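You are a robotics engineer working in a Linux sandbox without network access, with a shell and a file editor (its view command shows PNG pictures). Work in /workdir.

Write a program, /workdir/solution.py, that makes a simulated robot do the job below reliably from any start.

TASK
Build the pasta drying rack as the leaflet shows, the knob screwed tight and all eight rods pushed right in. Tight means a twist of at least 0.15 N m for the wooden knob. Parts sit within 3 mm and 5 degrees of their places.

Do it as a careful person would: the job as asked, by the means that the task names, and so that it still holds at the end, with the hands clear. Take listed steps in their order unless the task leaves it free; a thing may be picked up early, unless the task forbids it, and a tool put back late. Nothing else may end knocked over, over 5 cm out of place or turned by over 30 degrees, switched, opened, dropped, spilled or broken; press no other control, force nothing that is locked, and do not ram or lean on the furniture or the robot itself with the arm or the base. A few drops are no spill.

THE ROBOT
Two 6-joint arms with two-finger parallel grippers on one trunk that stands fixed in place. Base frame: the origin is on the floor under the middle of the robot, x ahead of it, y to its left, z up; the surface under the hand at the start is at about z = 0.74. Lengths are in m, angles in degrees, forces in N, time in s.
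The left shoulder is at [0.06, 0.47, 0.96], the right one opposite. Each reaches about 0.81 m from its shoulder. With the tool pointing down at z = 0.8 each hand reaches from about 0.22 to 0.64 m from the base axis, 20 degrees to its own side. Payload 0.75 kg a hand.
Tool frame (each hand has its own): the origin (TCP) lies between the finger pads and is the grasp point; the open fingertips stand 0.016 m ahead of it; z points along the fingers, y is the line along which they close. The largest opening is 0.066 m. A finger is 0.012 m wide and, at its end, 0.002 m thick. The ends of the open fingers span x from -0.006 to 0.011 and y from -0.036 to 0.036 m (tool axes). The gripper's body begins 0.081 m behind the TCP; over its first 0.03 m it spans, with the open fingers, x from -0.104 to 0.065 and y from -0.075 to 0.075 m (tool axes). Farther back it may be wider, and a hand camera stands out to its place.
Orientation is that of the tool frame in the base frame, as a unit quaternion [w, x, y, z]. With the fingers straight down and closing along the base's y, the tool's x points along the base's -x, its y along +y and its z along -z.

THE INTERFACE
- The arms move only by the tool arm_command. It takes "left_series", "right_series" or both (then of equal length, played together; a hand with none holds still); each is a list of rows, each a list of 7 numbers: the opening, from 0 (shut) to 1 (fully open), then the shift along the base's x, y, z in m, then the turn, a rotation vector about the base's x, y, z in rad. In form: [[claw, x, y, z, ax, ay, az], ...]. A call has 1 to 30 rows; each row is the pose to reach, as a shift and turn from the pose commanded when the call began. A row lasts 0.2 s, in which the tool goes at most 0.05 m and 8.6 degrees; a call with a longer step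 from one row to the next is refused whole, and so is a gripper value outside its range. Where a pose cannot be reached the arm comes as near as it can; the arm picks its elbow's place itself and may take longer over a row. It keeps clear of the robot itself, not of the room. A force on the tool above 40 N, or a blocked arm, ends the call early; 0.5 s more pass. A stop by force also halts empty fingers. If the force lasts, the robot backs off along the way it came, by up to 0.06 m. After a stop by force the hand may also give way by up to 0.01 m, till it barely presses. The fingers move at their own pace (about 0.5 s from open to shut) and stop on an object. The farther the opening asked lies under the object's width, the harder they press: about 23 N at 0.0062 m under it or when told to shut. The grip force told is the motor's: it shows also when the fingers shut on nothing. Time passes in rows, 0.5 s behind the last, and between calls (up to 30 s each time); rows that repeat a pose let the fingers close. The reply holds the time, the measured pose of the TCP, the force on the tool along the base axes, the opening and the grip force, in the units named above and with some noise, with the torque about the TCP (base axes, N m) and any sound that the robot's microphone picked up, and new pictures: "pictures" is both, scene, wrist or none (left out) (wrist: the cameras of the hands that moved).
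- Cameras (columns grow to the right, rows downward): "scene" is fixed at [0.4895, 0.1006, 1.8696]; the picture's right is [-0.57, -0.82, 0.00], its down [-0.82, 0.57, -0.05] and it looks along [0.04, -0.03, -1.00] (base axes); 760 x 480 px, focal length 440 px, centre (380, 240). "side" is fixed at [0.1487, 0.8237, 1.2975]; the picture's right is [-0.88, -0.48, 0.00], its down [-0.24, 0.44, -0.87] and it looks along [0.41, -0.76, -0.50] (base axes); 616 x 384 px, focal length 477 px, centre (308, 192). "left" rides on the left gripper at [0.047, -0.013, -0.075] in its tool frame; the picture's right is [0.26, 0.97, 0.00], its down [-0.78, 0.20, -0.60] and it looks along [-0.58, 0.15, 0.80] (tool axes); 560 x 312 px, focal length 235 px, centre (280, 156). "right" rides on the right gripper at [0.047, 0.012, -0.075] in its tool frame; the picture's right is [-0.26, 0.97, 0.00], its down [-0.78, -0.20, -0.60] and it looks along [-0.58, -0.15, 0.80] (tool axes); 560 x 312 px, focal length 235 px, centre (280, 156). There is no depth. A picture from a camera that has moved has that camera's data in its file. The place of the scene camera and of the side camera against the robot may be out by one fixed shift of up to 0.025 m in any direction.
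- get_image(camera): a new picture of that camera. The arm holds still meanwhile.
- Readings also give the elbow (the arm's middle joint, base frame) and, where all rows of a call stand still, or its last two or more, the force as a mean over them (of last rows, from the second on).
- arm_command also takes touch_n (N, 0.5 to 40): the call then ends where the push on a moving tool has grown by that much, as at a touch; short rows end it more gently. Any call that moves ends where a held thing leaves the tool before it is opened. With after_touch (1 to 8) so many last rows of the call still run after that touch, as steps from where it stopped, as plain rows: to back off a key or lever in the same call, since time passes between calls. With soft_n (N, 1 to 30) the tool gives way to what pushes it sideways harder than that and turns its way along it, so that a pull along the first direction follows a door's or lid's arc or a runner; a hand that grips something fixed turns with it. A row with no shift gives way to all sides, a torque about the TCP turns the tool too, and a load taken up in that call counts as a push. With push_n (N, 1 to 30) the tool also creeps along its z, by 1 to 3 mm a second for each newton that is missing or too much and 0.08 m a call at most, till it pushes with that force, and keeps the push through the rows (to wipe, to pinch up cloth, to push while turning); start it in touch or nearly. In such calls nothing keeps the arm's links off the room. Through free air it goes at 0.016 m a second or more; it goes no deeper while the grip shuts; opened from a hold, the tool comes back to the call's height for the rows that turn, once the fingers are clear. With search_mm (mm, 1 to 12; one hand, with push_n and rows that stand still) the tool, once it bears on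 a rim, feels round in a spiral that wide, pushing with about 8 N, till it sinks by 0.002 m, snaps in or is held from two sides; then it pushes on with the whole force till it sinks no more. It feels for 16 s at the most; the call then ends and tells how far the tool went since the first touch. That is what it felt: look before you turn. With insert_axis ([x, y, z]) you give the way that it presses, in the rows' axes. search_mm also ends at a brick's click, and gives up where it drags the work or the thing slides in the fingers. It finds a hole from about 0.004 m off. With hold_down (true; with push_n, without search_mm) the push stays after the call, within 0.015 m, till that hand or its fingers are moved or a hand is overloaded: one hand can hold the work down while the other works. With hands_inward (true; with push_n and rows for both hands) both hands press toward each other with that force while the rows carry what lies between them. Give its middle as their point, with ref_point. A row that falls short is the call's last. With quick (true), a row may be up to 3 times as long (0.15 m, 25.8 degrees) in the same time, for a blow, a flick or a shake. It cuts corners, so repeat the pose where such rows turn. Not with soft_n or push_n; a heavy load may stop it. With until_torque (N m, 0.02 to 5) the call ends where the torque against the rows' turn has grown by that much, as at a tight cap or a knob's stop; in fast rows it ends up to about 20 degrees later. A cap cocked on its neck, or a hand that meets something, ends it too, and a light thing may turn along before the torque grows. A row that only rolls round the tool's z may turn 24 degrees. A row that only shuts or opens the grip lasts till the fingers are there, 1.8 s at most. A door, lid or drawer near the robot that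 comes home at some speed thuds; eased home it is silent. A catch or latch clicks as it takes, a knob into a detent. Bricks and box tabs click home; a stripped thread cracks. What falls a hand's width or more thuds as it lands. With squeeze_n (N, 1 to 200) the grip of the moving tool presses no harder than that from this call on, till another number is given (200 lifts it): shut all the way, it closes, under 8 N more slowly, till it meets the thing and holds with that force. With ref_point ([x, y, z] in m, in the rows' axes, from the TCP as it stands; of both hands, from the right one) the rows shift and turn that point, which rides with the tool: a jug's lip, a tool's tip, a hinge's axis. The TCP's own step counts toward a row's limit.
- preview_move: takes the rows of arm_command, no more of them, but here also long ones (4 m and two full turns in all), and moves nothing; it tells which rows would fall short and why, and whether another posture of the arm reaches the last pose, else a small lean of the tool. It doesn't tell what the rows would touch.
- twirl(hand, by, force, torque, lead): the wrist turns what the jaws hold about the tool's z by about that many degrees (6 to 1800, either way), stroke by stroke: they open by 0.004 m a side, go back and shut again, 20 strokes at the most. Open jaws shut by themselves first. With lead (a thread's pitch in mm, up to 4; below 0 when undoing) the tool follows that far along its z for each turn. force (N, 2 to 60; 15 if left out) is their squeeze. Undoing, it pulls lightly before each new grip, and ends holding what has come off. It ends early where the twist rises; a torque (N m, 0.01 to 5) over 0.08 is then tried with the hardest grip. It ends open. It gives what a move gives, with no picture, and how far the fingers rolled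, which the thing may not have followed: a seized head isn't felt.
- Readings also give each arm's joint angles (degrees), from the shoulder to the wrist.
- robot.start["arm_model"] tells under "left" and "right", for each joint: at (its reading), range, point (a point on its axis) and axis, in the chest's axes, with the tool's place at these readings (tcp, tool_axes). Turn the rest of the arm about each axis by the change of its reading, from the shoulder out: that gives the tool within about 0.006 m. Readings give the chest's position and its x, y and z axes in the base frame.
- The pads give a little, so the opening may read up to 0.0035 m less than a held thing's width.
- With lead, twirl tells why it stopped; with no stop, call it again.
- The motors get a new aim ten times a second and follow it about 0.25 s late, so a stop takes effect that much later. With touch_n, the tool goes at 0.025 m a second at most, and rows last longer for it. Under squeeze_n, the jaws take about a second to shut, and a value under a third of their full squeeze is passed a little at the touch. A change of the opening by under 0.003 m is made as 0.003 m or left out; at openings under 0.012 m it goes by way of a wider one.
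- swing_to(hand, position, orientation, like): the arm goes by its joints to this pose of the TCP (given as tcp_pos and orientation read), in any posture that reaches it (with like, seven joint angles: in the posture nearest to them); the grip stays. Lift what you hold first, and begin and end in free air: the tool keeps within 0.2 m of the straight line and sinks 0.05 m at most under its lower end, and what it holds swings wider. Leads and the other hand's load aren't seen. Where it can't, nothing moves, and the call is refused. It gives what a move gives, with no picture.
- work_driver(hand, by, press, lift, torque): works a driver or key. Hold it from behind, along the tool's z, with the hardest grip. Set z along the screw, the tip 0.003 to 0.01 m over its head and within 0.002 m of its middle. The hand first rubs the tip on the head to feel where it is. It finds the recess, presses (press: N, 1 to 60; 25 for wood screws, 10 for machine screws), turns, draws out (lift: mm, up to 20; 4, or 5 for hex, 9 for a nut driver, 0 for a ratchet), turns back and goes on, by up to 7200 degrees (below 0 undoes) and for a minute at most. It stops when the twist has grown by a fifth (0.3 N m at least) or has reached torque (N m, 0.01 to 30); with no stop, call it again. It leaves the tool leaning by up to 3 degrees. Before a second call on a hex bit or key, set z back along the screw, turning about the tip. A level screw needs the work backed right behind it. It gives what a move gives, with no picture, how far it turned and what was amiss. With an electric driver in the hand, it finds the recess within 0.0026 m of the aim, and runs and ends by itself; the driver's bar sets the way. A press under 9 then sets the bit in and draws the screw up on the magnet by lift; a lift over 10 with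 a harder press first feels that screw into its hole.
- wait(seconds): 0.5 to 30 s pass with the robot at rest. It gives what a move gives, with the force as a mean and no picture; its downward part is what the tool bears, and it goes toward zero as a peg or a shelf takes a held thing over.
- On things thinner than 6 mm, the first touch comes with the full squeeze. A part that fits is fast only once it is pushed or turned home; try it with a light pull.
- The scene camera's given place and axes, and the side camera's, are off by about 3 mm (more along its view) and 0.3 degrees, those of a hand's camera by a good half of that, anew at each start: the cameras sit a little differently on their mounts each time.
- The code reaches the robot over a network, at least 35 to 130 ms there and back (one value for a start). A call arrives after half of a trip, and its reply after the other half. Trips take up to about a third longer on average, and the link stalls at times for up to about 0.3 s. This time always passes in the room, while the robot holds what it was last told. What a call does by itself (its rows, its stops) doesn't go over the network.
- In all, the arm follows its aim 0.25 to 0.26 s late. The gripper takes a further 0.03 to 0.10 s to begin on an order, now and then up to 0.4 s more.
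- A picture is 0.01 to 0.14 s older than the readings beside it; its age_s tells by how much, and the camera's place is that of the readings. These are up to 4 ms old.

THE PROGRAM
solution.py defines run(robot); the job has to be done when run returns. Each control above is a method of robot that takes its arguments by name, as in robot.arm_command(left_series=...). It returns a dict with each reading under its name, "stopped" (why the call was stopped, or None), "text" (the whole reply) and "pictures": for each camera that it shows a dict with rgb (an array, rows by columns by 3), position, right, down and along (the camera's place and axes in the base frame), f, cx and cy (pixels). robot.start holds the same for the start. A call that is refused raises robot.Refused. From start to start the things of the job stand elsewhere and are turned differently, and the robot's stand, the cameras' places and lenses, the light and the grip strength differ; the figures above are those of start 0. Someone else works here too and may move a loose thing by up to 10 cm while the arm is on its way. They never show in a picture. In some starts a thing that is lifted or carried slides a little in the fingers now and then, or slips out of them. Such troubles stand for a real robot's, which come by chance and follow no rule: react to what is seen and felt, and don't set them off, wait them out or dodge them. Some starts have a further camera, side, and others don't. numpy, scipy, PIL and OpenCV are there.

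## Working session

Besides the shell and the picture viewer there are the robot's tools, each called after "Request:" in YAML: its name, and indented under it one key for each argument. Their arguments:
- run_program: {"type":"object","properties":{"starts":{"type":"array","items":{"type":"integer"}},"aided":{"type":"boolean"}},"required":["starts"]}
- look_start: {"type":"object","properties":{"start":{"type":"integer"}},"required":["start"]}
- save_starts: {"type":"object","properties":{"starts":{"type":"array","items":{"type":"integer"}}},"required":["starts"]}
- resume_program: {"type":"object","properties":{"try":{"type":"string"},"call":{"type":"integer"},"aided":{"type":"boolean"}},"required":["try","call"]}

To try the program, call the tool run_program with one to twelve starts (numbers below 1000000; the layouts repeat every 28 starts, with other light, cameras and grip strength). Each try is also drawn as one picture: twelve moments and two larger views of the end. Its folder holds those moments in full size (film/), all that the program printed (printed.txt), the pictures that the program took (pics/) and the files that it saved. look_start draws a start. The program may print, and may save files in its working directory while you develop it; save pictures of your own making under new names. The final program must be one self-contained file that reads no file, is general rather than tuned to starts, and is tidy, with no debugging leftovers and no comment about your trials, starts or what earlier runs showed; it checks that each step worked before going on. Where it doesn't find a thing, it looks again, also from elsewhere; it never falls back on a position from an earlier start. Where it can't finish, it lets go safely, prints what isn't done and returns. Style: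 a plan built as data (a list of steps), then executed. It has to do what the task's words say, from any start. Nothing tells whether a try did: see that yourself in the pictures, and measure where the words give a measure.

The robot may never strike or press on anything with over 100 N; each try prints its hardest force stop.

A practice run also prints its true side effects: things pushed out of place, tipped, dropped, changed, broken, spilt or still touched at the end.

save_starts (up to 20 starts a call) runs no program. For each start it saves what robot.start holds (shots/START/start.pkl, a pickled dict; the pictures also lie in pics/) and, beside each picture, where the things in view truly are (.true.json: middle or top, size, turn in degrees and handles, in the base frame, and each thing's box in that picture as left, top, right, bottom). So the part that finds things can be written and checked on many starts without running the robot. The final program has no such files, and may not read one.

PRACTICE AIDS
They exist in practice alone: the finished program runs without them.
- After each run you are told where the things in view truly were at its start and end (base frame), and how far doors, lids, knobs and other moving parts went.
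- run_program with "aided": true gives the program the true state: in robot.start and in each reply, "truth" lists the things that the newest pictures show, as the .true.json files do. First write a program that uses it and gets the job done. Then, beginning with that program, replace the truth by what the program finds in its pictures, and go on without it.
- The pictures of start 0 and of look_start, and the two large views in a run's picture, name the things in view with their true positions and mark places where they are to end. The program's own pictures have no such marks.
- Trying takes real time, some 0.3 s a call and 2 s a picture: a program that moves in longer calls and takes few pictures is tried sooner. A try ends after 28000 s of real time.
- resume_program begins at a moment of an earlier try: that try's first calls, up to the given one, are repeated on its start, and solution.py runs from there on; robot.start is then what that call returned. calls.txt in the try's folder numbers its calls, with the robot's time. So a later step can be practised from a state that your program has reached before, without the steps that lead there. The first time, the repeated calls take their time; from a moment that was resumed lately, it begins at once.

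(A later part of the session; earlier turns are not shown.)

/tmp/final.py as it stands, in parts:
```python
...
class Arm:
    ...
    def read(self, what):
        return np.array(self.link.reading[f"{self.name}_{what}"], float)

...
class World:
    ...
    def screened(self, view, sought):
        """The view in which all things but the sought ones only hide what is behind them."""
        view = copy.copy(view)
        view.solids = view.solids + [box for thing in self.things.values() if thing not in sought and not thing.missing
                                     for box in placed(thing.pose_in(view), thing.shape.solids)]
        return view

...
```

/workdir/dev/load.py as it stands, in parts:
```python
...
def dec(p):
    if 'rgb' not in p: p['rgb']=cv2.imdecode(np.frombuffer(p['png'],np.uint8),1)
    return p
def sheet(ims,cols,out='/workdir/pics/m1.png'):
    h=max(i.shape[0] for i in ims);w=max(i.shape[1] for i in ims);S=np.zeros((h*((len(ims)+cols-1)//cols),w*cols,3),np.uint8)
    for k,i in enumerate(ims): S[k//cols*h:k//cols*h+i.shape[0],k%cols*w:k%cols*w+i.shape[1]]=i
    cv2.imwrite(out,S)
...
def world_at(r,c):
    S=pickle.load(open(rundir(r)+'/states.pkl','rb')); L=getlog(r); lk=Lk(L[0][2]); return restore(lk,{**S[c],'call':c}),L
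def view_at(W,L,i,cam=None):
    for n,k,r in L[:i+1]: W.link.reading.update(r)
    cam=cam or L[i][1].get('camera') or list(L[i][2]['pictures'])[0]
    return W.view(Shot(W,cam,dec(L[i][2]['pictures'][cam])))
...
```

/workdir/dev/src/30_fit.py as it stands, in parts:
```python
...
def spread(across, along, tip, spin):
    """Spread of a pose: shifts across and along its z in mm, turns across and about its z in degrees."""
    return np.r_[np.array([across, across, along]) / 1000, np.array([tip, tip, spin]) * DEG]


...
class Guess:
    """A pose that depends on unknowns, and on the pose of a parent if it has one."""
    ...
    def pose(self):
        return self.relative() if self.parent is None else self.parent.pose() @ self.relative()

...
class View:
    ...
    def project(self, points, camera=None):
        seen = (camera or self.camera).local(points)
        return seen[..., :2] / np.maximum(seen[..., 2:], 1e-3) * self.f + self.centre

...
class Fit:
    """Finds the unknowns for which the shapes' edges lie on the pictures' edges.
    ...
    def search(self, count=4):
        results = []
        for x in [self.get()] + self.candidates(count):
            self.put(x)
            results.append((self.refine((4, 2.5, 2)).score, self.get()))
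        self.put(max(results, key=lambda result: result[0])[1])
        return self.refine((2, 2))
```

View /workdir/pics/m1.png

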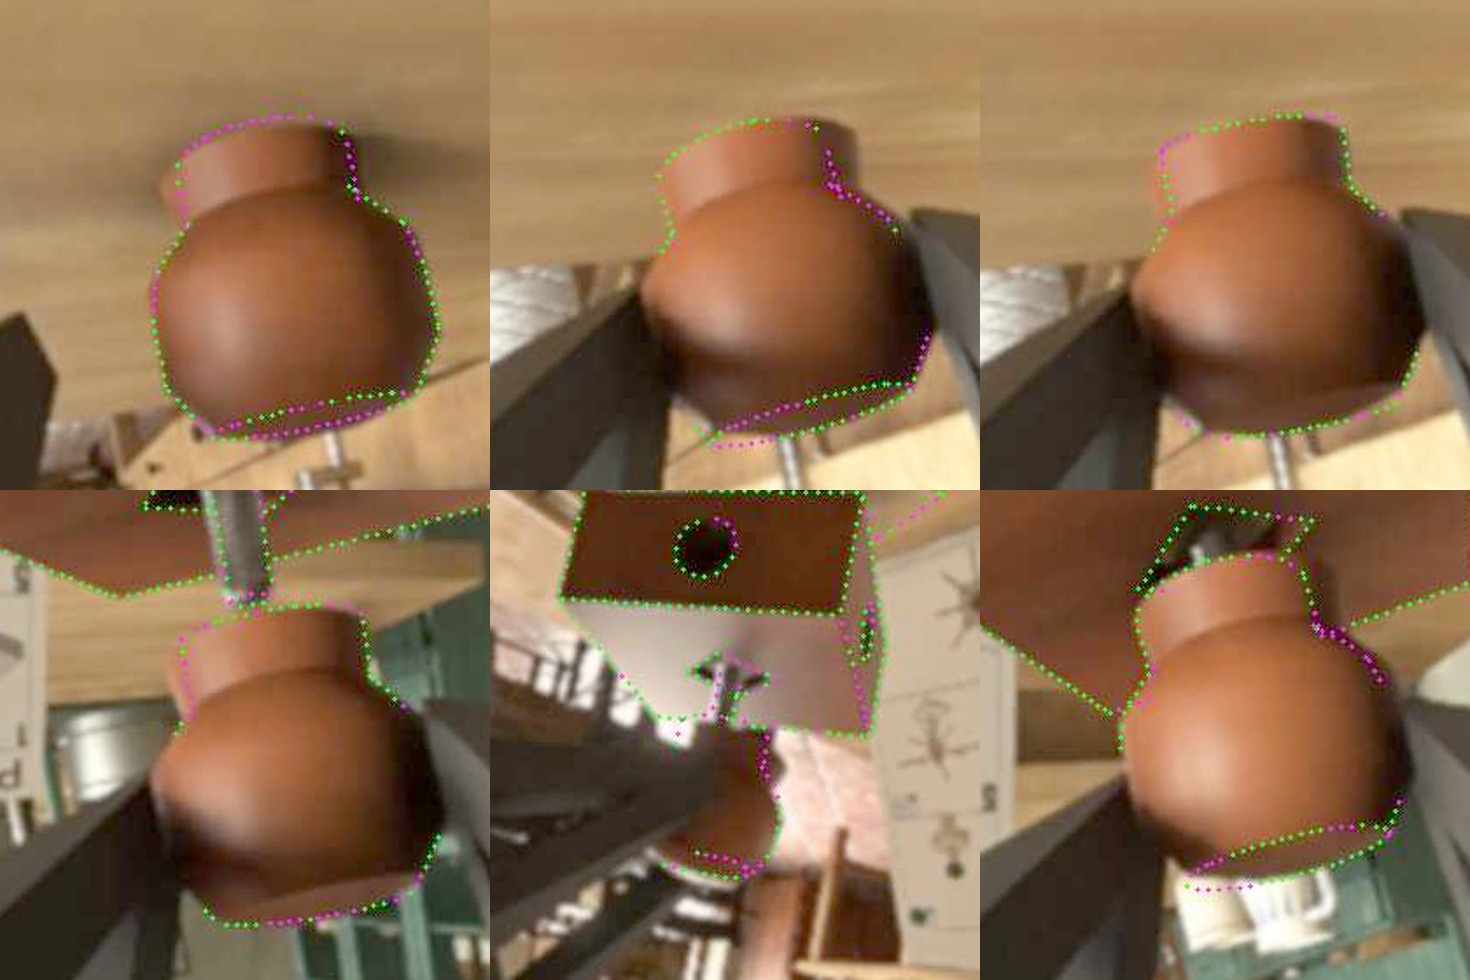

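```bash
cd /workdir; cat > dev/t35.py <<'EOF'
exec(open('/workdir/dev/load.py').read())
import re
def note(*a): pass
out=[]; ims=[]
for d in sorted(glob.glob('/workdir/runs/033*')):
    txt=open(d+'/notes.txt').read(); ST=pickle.load(open(d+'/states.pkl','rb'))
    m=re.search(r'\[(\d+)\] closed knob.*\(\[(.*?)\]',txt); c=max(k for k in ST if k<int(m[1]))
    W,L=world_at(d.split('/')[-1],c)
    calls=sorted({int(x) for x in re.findall(r"\[(\d+)\] locate \['\w+'\] [\d.]+ \{'knob'",txt[:m.start()]) if int(x)>c})[-3:]
    for i in calls:
        v=view_at(W,L,i); K=W.things['knob']; v=W.screened(v,[K])
        g=Guess(K.pose,spread(6,2,0.3,0)); f=Fit([(v,Guess(v.camera),[('k',K.shape,g)])]).search(); K.place=g.pose()
        out.append((d[-3:],i,v,g.pose()))
        if i==calls[-1]:
            p=v.project(g.pose()((0,0,.016))).astype(int); im=v.image[max(p[1]-62,0):p[1]+62,p[0]-62:p[0]+62,::-1]
            im=dec(L[i][2]['pictures'][v.name])['rgb'][max(p[1]-62,0):p[1]+62,p[0]-62:p[0]+62,::-1]
            ims.append(cv2.resize((255*(im/255.)**.7).astype(np.uint8),None,fx=3,fy=3,interpolation=cv2.INTER_CUBIC))
    for *_,v,_ in out: v.maps={}
pickle.dump(out,open('/tmp/knobs.pkl','wb')); sheet(ims,4)
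EOF
python3 dev/t35.py
```

```text
(no output)
```

View /workdir/pics/m1.png

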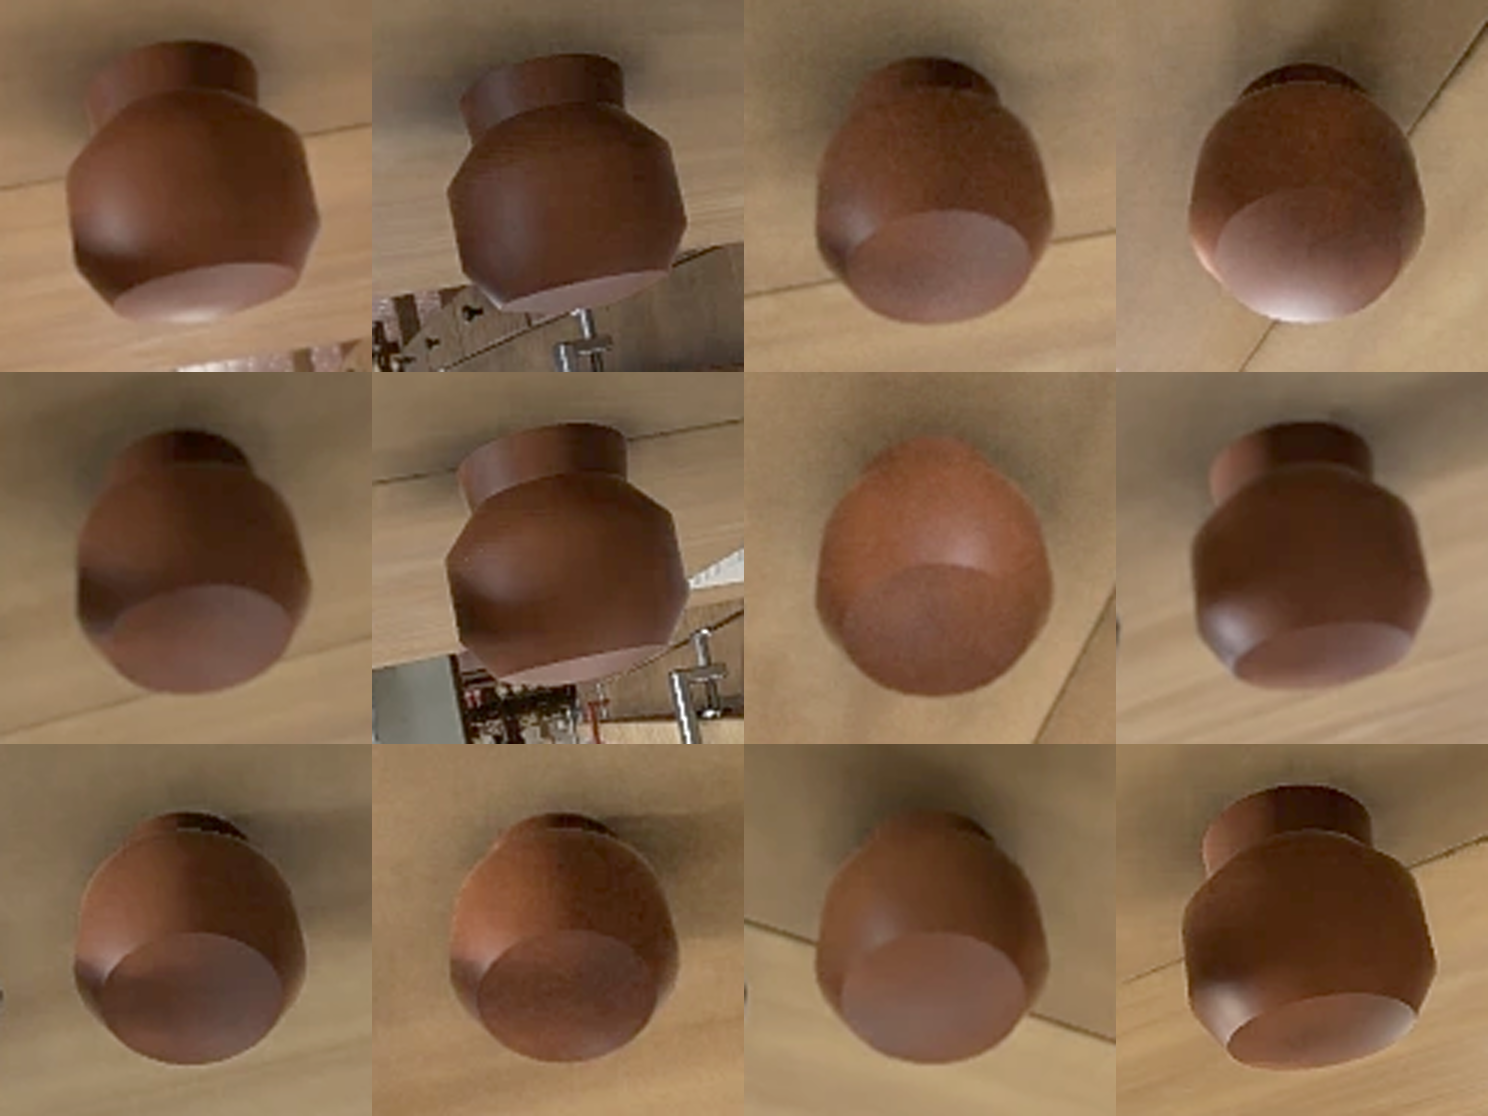

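```bash
cd /workdir; ls; ls dev; wc -l dev/src/*; ls /tmp/knobs.pkl
```

```text
dev
pics
runs
shots
solution.py
start0
ax.py
ax115.pkl
ax119.pkl
ax2.py
cal0.pkl
cal0.py
cal1.py
cal2.pkl
cal2.py
col.py
common.py
creep.py
devlog.py
dims.py
drags.py
drop.py
dry.py
e1.py
e10.py
e11.py
e12.py
e13.py
e14.py
e15.py
e16.py
e17.py
e18.py
e19.py
e2.py
e3.py
e4.py
e5.py
e6.py
e7.py
e8.py
e9.py
e_1.py
e_2.py
e_3.py
ed1.py
ed2.py
ed3.py
entry.py
final.py
fing.pkl
fing.py
fing2.py
fits.py
fr.py
fr2.pkl
fr2.py
full.py
head.txt
ins.py
kin0.py
load.py
mk.py
mont.py
notes.py
notes.txt
parts.py
pics.py
posts.pkl
rect.py
rods.py
slid.py
src
src_033
src_ctx4
src_ctx6
src_ctx8
src_ctx9
sub.py
sv.py
sv2.py
t1.py
t10.py
t11.py
t12.py
t13.py
t14.py
t15.py
t16.py
t17.py
t18.py
t19.py
t2.py
t20.py
t21.py
t3.py
t30.py
t31.py
t32.py
t33.py
t34.py
t35.py
t4.py
t5.py
t6.py
t7.py
t8.py
t9.py
tab.py
v0.py
zoom.py
   116 dev/src/00_base.py
   250 dev/src/10_arm.py
   154 dev/src/20_shapes.py
   263 dev/src/30_fit.py
   173 dev/src/35_space.py
   250 dev/src/40_world.py
   135 dev/src/45_search.py
   114 dev/src/50_calibrate.py
   121 dev/src/55_lookout.py
   262 dev/src/60_hands.py
   370 dev/src/65_join.py
   257 dev/src/70_rack.py
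     4 dev/src/90_run.py
  2469 total
/tmp/knobs.pkl
```

```bash
cd /workdir; cat dev/src/00_base.py dev/src/10_arm.py dev/src/20_shapes.py
```

```text
import contextlib
import copy
import functools
import itertools

import cv2
import numpy as np
from scipy.spatial.transform import Rotation

DEG = np.pi / 180
EX, EY, UP = np.eye(3)
HANDS = ("left", "right")


class Trouble(Exception):
    """A step did not work."""


# ---------------------------------------------------------------- geometry

def rx(a):
    c, s = np.cos(a), np.sin(a)
    return np.array([[1, 0, 0], [0, c, -s], [0, s, c]])


def ry(a):
    c, s = np.cos(a), np.sin(a)
    return np.array([[c, 0, s], [0, 1, 0], [-s, 0, c]])


def rz(a):
    c, s = np.cos(a), np.sin(a)
    return np.array([[c, -s, 0], [s, c, 0], [0, 0, 1]])


def norm(v):
    return float(np.linalg.norm(v))


def unit(v):
    v = np.asarray(v, float)
    return v / np.maximum(np.linalg.norm(v, axis=-1, keepdims=True), 1e-12)


def turn(vector):
    return cv2.Rodrigues(np.asarray(vector, float))[0]


def rotvec(rot):
    return Rotation.from_matrix(rot).as_rotvec()


def wrap(angle, period=2 * np.pi):
    return (angle + period / 2) % period - period / 2


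def heading(v):
    return float(np.arctan2(v[1], v[0]))


def level_distance(a, b):
    return norm((a - b)[:2])


def skew(v):
    return np.array([[0, -v[2], v[1]], [v[2], 0, -v[0]], [-v[1], v[0], 0]])


class Pose:
    """A place p and axes R."""

    def __init__(self, p=(0, 0, 0), R=None):
        self.p = np.array(p, float)
        self.R = np.eye(3) if R is None else np.array(R, float)

    def __matmul__(self, other):
        return Pose(self.p + self.R @ other.p, self.R @ other.R)

    def __call__(self, points):
        return np.asarray(points, float) @ self.R.T + self.p

    def local(self, points):
        return (np.asarray(points, float) - self.p) @ self.R

    def inv(self):
        return Pose(-self.p @ self.R, self.R.T)

    def shifted(self, shift):
        return Pose(self.p + shift, self.R)

    def swung(self, pivot, vector):
        """Turned about the pivot by the rotation vector."""
        return Pose(pivot + turn(vector) @ (self.p - pivot), turn(vector) @ self.R)

    def nudged(self, step):
        """Shifted and turned along its own axes."""
        return self @ Pose(step[:3], turn(step[3:]))

    def step_to(self, other):
        return np.r_[self.local(other.p), rotvec(self.R.T @ other.R)]

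    def towards(self, other, share):
        return self.nudged(self.step_to(other) * share)

    @property
    def yaw(self):
        return heading(self.R[:, 0])

    @property
    def lean(self):
        return float(np.arccos(np.clip(self.R[2, 2], -1, 1)))


def tool_axes(azimuth, tilt, roll=0.0):
    """Fingers tilted from straight down towards the azimuth; roll 0 has the camera below."""
    return rz(azimuth) @ ry(np.pi - tilt) @ rz(roll)


# ---------------------------------------------------------------- the arms

MOVING_JOINTS = [0, 1, 3, 4, 5, 6]
FULL_OPENING = 0.066
STIFFNESS = np.array([160, 265, 300, 70, 130, 20])


class Chain:
    """Kinematics of one arm, from the robot's own arm model."""

    def __init__(self, start, hand):
        model = start["arm_model"][hand]
        points = np.array(model["point"]) + np.round(start["chest position"], 3)
        self.shoulder = points[1]
        self.sense = model["axis"][0][2]
        upper = points[3] - points[1]
        self.upper = norm(upper)
        self.fore = norm(points[5] - points[3])
        self.hand = norm(np.array(model["tcp"]) - model["point"][5])
        self.crook = np.arcsin(upper[:2] @ rz(self.sense * model["at"][0] * DEG)[:2, 0] / self.upper)
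        self.crook -= model["at"][1] * DEG
        self.low, self.high = np.array(model["range"])[MOVING_JOINTS].T * DEG

    def frames(self, q):
        """The tool's pose, a point on each joint's axis, and the axes."""
        waist = rz(self.sense * q[0])
        elbow = self.shoulder + waist @ ry(q[1] + self.crook)[:, 2] * self.upper
        fore = waist @ ry(q[1] + q[2])
        wrist = elbow + fore[:, 2] * self.fore
        rolled = fore @ rz(self.sense * q[3])
        R = rolled @ ry(q[4]) @ rz(self.sense * q[5])
        points = np.array([self.shoulder, self.shoulder, elbow, wrist, wrist, wrist])
        axes = np.array([self.sense * UP, waist[:, 1], waist[:, 1], self.sense * fore[:, 2],
                         rolled[:, 1], self.sense * R[:, 2]])
        return Pose(wrist + R[:, 2] * self.hand, R), points, axes

    def pose(self, q):
        return self.frames(q)[0]

    def jacobian(self, q, point):
        _, points, axes = self.frames(q)
        return np.hstack([np.cross(axes, point - points), axes]).T

    def posture(self, pose):
        """The joint angles that reach the pose with the elbow up and the wrist bent forward; or None."""
        wrist = pose.p - pose.R[:, 2] * self.hand - self.shoulder
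        reach = norm(wrist)
        if not 0.1 < reach < self.upper + self.fore - 0.002:
            return None
        azimuth = heading(wrist)
        slope = np.arccos(wrist[2] / reach)
        upper = slope - np.arccos((self.upper ** 2 + reach ** 2 - self.fore ** 2) / (2 * self.upper * reach))
        fore = slope + np.arccos((self.fore ** 2 + reach ** 2 - self.upper ** 2) / (2 * self.fore * reach))
        M = (rz(azimuth) @ ry(fore)).T @ pose.R
        q = np.array([self.sense * azimuth, upper - self.crook, fore - upper + self.crook,
                      self.sense * np.arctan2(M[1, 2], M[0, 2]), np.arccos(np.clip(M[2, 2], -1, 1)),
                      self.sense * np.arctan2(M[2, 1], -M[2, 0])])
        return q if np.all(q > self.low) and np.all(q < self.high) else None

    def slack(self, q):
        """How far each joint sags under the arm's weight, and half the width of its friction band."""
        pose, points, axes = self.frames(q)
        centres = np.array([0.3 * points[1] + 0.7 * points[2], (points[2] + points[3]) / 2,
                            points[3] + 0.09 * pose.R[:, 2]])
        weights = np.outer([7.8, 6.9, 8.8], -UP)
        shoulder = np.cross(centres - points[1], weights).sum(0) @ axes[1]
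        elbow = np.cross(centres[1:] - points[2], weights[1:]).sum(0) @ axes[2]
        sag = np.array([0, 0.19 * shoulder, 0.09 * elbow, 0, 0.05, 0])
        band = np.array([0.17, 0.6 + 0.08 * abs(shoulder), 0.45, 0.42, 0.25, 0.35])
        return sag * DEG, band * DEG


class Arm:
    """One arm, moved in true coordinates: its joints' zero errors, sag and friction are allowed for."""

    def __init__(self, link, hand):
        self.link, self.name = link, hand
        self.chain = Chain(link.reading, hand)
        self.zero = np.zeros(6)
        self.shift = np.zeros(3)
        self.trim = {1: np.zeros(6), -1: np.zeros(6)}
        self.command = self.read_pose()
        self.grip = 1.0
        self.force = np.zeros(3)
        self.aim = self.q

    def read(self, what):
        return np.array(self.link.reading[f"{self.name}_{what}"], float)

    def read_q(self):
        q = self.read("joint angles")[MOVING_JOINTS] * DEG
        place = self.read("tcp_pos")
        J = self.chain.jacobian(q, place)[:3]
        return q + J.T @ np.linalg.solve(J @ J.T + 0.01 * np.eye(3), place - self.chain.pose(q).p)

    def read_pose(self):
        return self.chain.pose(self.read_q())

    @property
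    def q(self):
        return self.read_q() + self.zero

    @property
    def pose(self):
        return self.tool(self.q)

    @property
    def target(self):
        return self.tool(self.aim)

    @property
    def opening(self):
        return float(self.read("opening"))

    def tool(self, q):
        return self.chain.pose(q).shifted(self.shift)

    def correct(self, errors):
        """Takes in newly found errors of the joints' zeros and of the arm's place."""
        self.zero, self.aim, self.shift = self.zero + errors[:6], self.aim + errors[:6], self.shift + errors[6:]

    def rest(self):
        """Takes where the arm is as where it should be."""
        self.force, self.aim = np.zeros(3), self.q
        pose, like = self.chain.pose(self.lead(self.aim, np.zeros(6))), np.insert(self.read_q() / DEG, 2, 0.0)
        x, y, z, w = Rotation.from_matrix(pose.R).as_quat().tolist()
        try:
            self.link.call("swing_to", hand=self.name, position=pose.p.tolist(), orientation=[w, x, y, z], like=like.tolist())
            self.command = pose
        except Trouble:
            self.command = self.read_pose()

    def posture(self, pose):
        return self.chain.posture(pose.shifted(-self.shift))

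    def solve(self, pose):
        q = self.posture(pose)
        if q is None:
            raise Trouble(f"the {self.name} hand cannot reach there")
        return q

    def lead(self, q, way):
        """The joint command that brings the joints to q when they come in the given directions."""
        sag, band = self.chain.slack(q)
        trim = np.where(way > 0, self.trim[1], np.where(way < 0, self.trim[-1], (self.trim[1] + self.trim[-1]) / 2))
        strain = self.force @ self.chain.jacobian(q, self.chain.pose(q).p)[:3] / STIFFNESS if self.force.any() else 0
        return q - self.zero - sag + way * band + trim + strain

    def send(self, commands, **options):
        """Plays joint commands as rows, in as many calls as they need; tells whether a torque ended them."""
        rows, last = [], self.command
        for pose in map(self.chain.pose, commands):
            step = last.step_to(pose)
            rolling = norm(step[:3]) < 1e-6 and norm(step[3:5]) < 1e-6
            count = int(max(norm(step[:3]) / 0.048, norm(step[3:]) / ((23 if rolling else 8.3) * DEG))) + 1
            rows += [last.towards(pose, (i + 1) / count) for i in range(count)]
            last = pose
        while rows:
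            part, rows = rows[:30], rows[30:]
            series = [[self.grip, *(pose.p - self.command.p), *rotvec(pose.R @ self.command.R.T)] for pose in part]
            stop = self.link.call("arm_command", **{self.name + "_series": np.array(series).tolist()}, **options)["stopped"]
            self.command = part[-1]
            if stop:
                self.rest()
                if "torque" in stop and options:
                    return True
                raise Trouble(f"the {self.name} arm was {stop}")
        return False

    def follow(self, path, free=True):
        """Goes through the true joint angles of the path and comes to rest inside the friction band."""
        commands, way, last = [], np.zeros(6), self.q if free else self.aim
        turned = last
        for q in path:
            ahead = np.where(np.abs(q - last) > 0.03 * DEG, np.sign(q - last), way)
            turned, way, last = np.where(ahead == way, turned, last), ahead, q
            commands.append(self.lead(q, way))
        self.aim = path[-1]
        self.send(commands + commands[-1:] * 2 + [self.lead(self.aim, np.zeros(6))])
        servo_log(self, path, way, turned, free)
        miss = np.clip(self.aim - self.q, -0.5 * DEG, 0.5 * DEG) * free * (np.abs(self.aim - turned) > 0.7 * DEG)
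        for side in (1, -1):
            self.trim[side] = np.clip(self.trim[side] + 0.4 * miss * (way == side), -0.7 * DEG, 0.7 * DEG)

    def line(self, pose, pace):
        """Joint angles along the straight way to the pose."""
        begin = self.target
        step = begin.step_to(pose)
        count = int(max(norm(step[:3]) / pace, norm(step[3:]) / (pace * 5))) + 1
        path = [self.solve(begin.towards(pose, (i + 1) / count)) for i in range(count)]
        if np.abs(np.diff([self.aim] + path, axis=0)).max() > 45 * DEG:
            raise Trouble(f"the {self.name} arm cannot go straight there")
        return path

    def glide(self, pose, pace=0.01):
        self.force = np.zeros(3)
        self.follow(self.line(pose, pace))

    def press(self, pose, force=(0, 0, 0), pace=0.003):
        """Glides while in touch with something, leaning on it with the force."""
        self.force = np.array(force, float)
        self.follow(self.line(pose, pace), free=False)

    def settle(self, pose, within, way=None, point=(0, 0, 0), tries=4):
        """Comes to the pose along the way, with a new run-up while the tool's point ends too far to the side."""
        level = way is not None and abs(way[2]) < 0.5
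        run_up = -0.015 * pose.R[:, 2] if way is None else 0.008 * UP - 0.015 * way
        run_up *= next((share for share in (1, 0.6) if self.posture(pose.shifted(share * run_up)) is not None), 0.3)
        way = pose.R[:, 2] if way is None else way
        for attempt in range(tries):
            if attempt or norm(self.target.p - pose.p) < 0.008:
                if level:
                    self.glide(self.target.shifted(-0.019 * way))
                self.glide(pose.shifted(run_up))
            self.glide(pose, 0.005)
            miss = self.pose(point) - pose(point)
            if norm(np.cross(miss, way)) < within and abs(miss @ way) < 2.5 * within:
                break
        note("settle", attempt, miss * 1e3)

    def roll(self, angle, pace, **options):
        """Turns the last joint alone to the angle; tells whether a torque ended the turn."""
        way = np.r_[np.zeros(5), np.sign(angle - self.aim[5])]
        angles = np.linspace(self.aim[5], angle, int(abs(angle - self.aim[5]) / pace) + 2)[1:]
        path = [np.r_[self.aim[:5], each] for each in angles]
        self.aim = path[-1]
        return self.send([self.lead(q, way) for q in path], **options)

    def set_opening(self, width):
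        self.grip = float(np.clip(width / FULL_OPENING, 0, 1))
        if self.link.call("arm_command", **{self.name + "_series": [[self.grip, 0, 0, 0, 0, 0, 0]] * 2})["stopped"]:
            self.rest()


class Link:
    """The robot, with its newest readings."""

    def __init__(self, robot):
        self.robot = robot
        self.reading = dict(robot.start)

    def call(self, control, **arguments):
        try:
            reply = getattr(self.robot, control)(**arguments)
        except self.robot.Refused as refusal:
            raise Trouble(f"{control} was refused: {refusal}") from None
        self.reading.update(reply)
        return reply


# ---------------------------------------------------------------- what the parts look like

BEVEL = 0.0002


def placed(pose, boxes):
    return [(pose @ at, half) for at, half in boxes]


class Shape:
    """The edges of a thing and boxes round its bulk, in its own axes."""

    def __init__(self):
        self.edges, self.sharp = np.zeros((0, 4, 3)), np.zeros(0, bool)
        self.solids, self.bulk = [], []

    def line(self, a, b, face, other_face, sharp=True):
        """An edge between two faces; one that is not sharp shows only where it is the outline."""
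        self.edges = np.append(self.edges, [[a, b, face, other_face]], 0)
        self.sharp = np.append(self.sharp, sharp)
        return self

    def fill(self, at, half, core=1.0):
        """A box round some of the bulk; its core hides what lies behind it."""
        self.bulk.append((at, np.array(half)))
        self.solids.append((at, np.array(half) * core))
        return self

    def box(self, hx, hy, low, high, at=Pose()):
        self.fill(at @ Pose((0, 0, (low + high) / 2)), (hx, hy, (high - low) / 2))
        hx, hy = hx - BEVEL, hy - BEVEL
        corners = [(hx, hy), (-hx, hy), (-hx, -hy), (hx, -hy)]
        sides = np.array([EY, -EX, -EY, EX]) @ at.R.T
        up = at.R[:, 2]
        for i, (a, b) in enumerate(zip(corners, corners[1:] + corners[:1])):
            self.line(at((*a, high)), at((*b, high)), sides[i], up)
            self.line(at((*a, low)), at((*a, high)), sides[i], sides[i - 1])
            self.line(at((*a, low)), at((*b, low)), sides[i], -up)
        return self

    def rim(self, at, radius, corners):
        """The mouth of a hole, seen from the side that the z of 'at' points to."""
        angles = (np.arange(corners + 1) + 0.5) * 2 * np.pi / corners
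        points = at(np.c_[np.cos(angles), np.sin(angles), 0 * angles] * radius / np.cos(np.pi / corners))
            self.line(a, b, at.R[:, 2], at.R[:, 2])
        return self

    def lathe(self, profile, facets=24):
        """A turned piece, from its radii and heights going up."""
        points = np.array([(0, 0, profile[0][1])] + [(r, 0, z) for r, z in profile] + [(0, 0, profile[-1][1])])
        normals = unit(np.cross(EY, np.diff(points, axis=0)))
        for angle, i in itertools.product(np.arange(facets) * 2 * np.pi / facets, range(1, len(profile) + 1)):
            here, before, between, after = (rz(angle + step * np.pi / facets) for step in (0, -1, 1, 2))
            self.line(here @ points[i], after @ points[i], between @ normals[i - 1], between @ normals[i],
                      sharp=normals[i - 1] @ normals[i] < 0.7)
            if i < len(profile):
                self.line(here @ points[i], here @ points[i + 1], before @ normals[i], between @ normals[i], sharp=False)
        for ((r, low), (s, high)), angle in itertools.product(zip(profile, profile[1:]), np.arange(3) * np.pi / 3):
            half = np.array([0.87 * min(r, s), 0.5 * min(r, s), (high - low) / 2 + 0.0003])
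            self.solids.append((Pose((0, 0, (low + high) / 2), rz(angle)), half))
        radius, low, high = points[:, 0].max(), profile[0][1], profile[-1][1]
        self.bulk.append((Pose((0, 0, (low + high) / 2)), np.array([radius, radius, (high - low) / 2])))
        return self

    def add(self, shape, at):
        self.edges = np.append(self.edges, np.concatenate([at(shape.edges[:, :2]), shape.edges[:, 2:] @ at.R.T], 1), 0)
        self.sharp = np.append(self.sharp, shape.sharp)
        self.solids += placed(at, shape.solids)
        self.bulk += placed(at, shape.bulk)
        return self

    def outline(self, eye, gap):
        """Points on the edges that face the eye, 'gap' radians apart, their directions, and the points per edge."""
        sight = unit(eye - self.edges[:, 0])
        one, other = (sight * self.edges[:, 2]).sum(1), (sight * self.edges[:, 3]).sum(1)
        a, b = self.edges[np.where(self.sharp, np.maximum(one, other) > 0.04, one * other < 0), :2].transpose(1, 0, 2)
        sight = eye - (a + b) / 2
        counts = np.minimum(np.linalg.norm(np.cross(b - a, sight), axis=1) / (sight ** 2).sum(1) / gap, 60)
        ends = np.cumsum(counts)
        marks = np.arange(0.5, counts.sum())
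        edge = np.searchsorted(ends, marks)
        share = (ends[edge] - marks) / counts[edge]
        return b[edge] + (a - b)[edge] * share[:, None], unit(b - a)[edge], np.maximum(counts[edge], 4)


FOOT_HALF, FOOT_HEIGHT, SOCKET_HALF = 0.075, 0.024, 0.0094
POST_HALF, TENON_HALF, TENON_LENGTH, NECK_HALF = 0.012, 0.009, 0.019, 0.007
POST_SHOULDER, NECK_TOP, STUD_TOP, STUD_RADIUS = 0.165, 0.236, 0.251, 0.0024
HOLDER_HALF, HOLDER_HEIGHT = 0.04, 0.03
HUB_HALF, HUB_HEIGHT, BORE_HALF, ROD_HOLE = 0.03, 0.026, 0.0078, 0.0063
SPACER_HALF, SPACER_HEIGHT = 0.014, 0.022
KNOB_PROFILE = [(0.0102, 0), (0.0102, 0.007), (0.0146, 0.012), (0.0159, 0.017), (0.016, 0.0243), (0.0119, 0.031)]
ROD_RADIUS, ROD_LENGTH, ROD_DEPTH, ROD_REST_HEIGHT, ROD_PITCH = 0.006, 0.17, 0.017, 0.02, 0.04
ROD_END = [(ROD_RADIUS, ROD_LENGTH / 2 - 0.003), (ROD_RADIUS - 0.0015, ROD_LENGTH / 2)]


def bored(half, height, bore_turn=0.0):
    shape = Shape().box(half, half, 0, height)
    shape.rim(Pose((0, 0, height), rz(bore_turn)), BORE_HALF, 4)
    return shape.rim(Pose((0, 0, 0), rz(bore_turn) @ rx(np.pi)), BORE_HALF, 4)


def rod_hole(i):
    """The mouth of a hub's i-th hole, with z pointing out of it."""
    return Pose(R=rz(i * np.pi / 2)) @ Pose((HUB_HALF, 0, HUB_HEIGHT / 2), ry(np.pi / 2))


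def hub_shape(bore_turn):
    shape = bored(HUB_HALF, HUB_HEIGHT, bore_turn)
    for i in range(4):
        shape.rim(rod_hole(i), ROD_HOLE, 16)
    return shape


def finger_shape(opening):
    """The finger edges that the hand's own camera sees against the room."""
    shape = Shape()
    lines = np.array([[(5.8, 1.9, 23.2), (12.7, 14.7, -9.2)], [(3.7, 1.65, 20.85), (-1.7, 1.55, 20.55)],
                      [(-3.4, 1.4, 22.2), (-16.1, 4.7, -14.9)]]) / 1000
    for side, (a, b) in itertools.product((1, -1), lines + opening / 2 * EY):
        shape.line(a * (1, side, 1), b * (1, side, 1), -UP, -UP)
    return shape


FINGER_HULLS = [
    np.array([(7, 0.5, 23), (-5.5, 0.5, 23), (7, 3, 23), (-5.5, 3, 23), (20, 27, -40), (20, 5, -40),
              (-24, 6, -40), (-24, 27, -40), (-34, 6, -70), (-34, 27, -70)]) / 1000,
    np.array([(x, y, z) for x, z in ((20, -36), (24.5, -44), (24.5, -51), (21, -58), (15, -70), (0, -70))
              for y in (6, 28)]) / 1000]

SHAPES = {
    "foot": Shape().box(FOOT_HALF, FOOT_HALF, 0, FOOT_HEIGHT).rim(Pose((0, 0, FOOT_HEIGHT)), SOCKET_HALF, 4),
    "holder": Shape().box(HOLDER_HALF, HOLDER_HALF, 0, HOLDER_HEIGHT),
    "post": Shape().box(TENON_HALF, TENON_HALF, -TENON_LENGTH, 0).box(POST_HALF, POST_HALF, 0, POST_SHOULDER)
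                   .box(NECK_HALF, NECK_HALF, POST_SHOULDER, NECK_TOP)
                   .lathe([(STUD_RADIUS, NECK_TOP + 0.002), (STUD_RADIUS, STUD_TOP)], 12),
    "pale hub": hub_shape(0),
    "dark hub": hub_shape(np.pi / 4),
    "spacer": bored(SPACER_HALF, SPACER_HEIGHT),
    "knob": Shape().lathe(KNOB_PROFILE),
    "rod": Shape().lathe([(r, -z) for r, z in ROD_END[::-1]] + ROD_END),
    "leaflet": Shape().box(0.002, 0.21, 0, 0.32, Pose(R=ry(35 * DEG)))
                      .fill(Pose(R=ry(35 * DEG)) @ Pose((0.025, 0, 0.16)), (0.035, 0.218, 0.17), 0.05),
    "rest": Shape().fill(Pose((0, 0, 0.002)), (0.065, 0.08, 0.002))
                   .fill(Pose((0.06, 0, 0.009)), (0.006, 0.08, 0.009), 0.5)
                   .fill(Pose((-0.06, 0, 0.009)), (0.006, 0.08, 0.009), 0.5),
}
IN_HOLDER = Pose((0, 0, HOLDER_HEIGHT))
ON_REST = [Pose((0, (i - 1.5) * ROD_PITCH, ROD_REST_HEIGHT), ry(np.pi / 2)) for i in range(4)]
SHAPES["post in holder"] = Shape().add(SHAPES["holder"], Pose()).add(SHAPES["post"], IN_HOLDER)
SHAPES["rods on rest"] = functools.reduce(lambda shape, at: shape.add(SHAPES["rod"], at), ON_REST, Shape())
```

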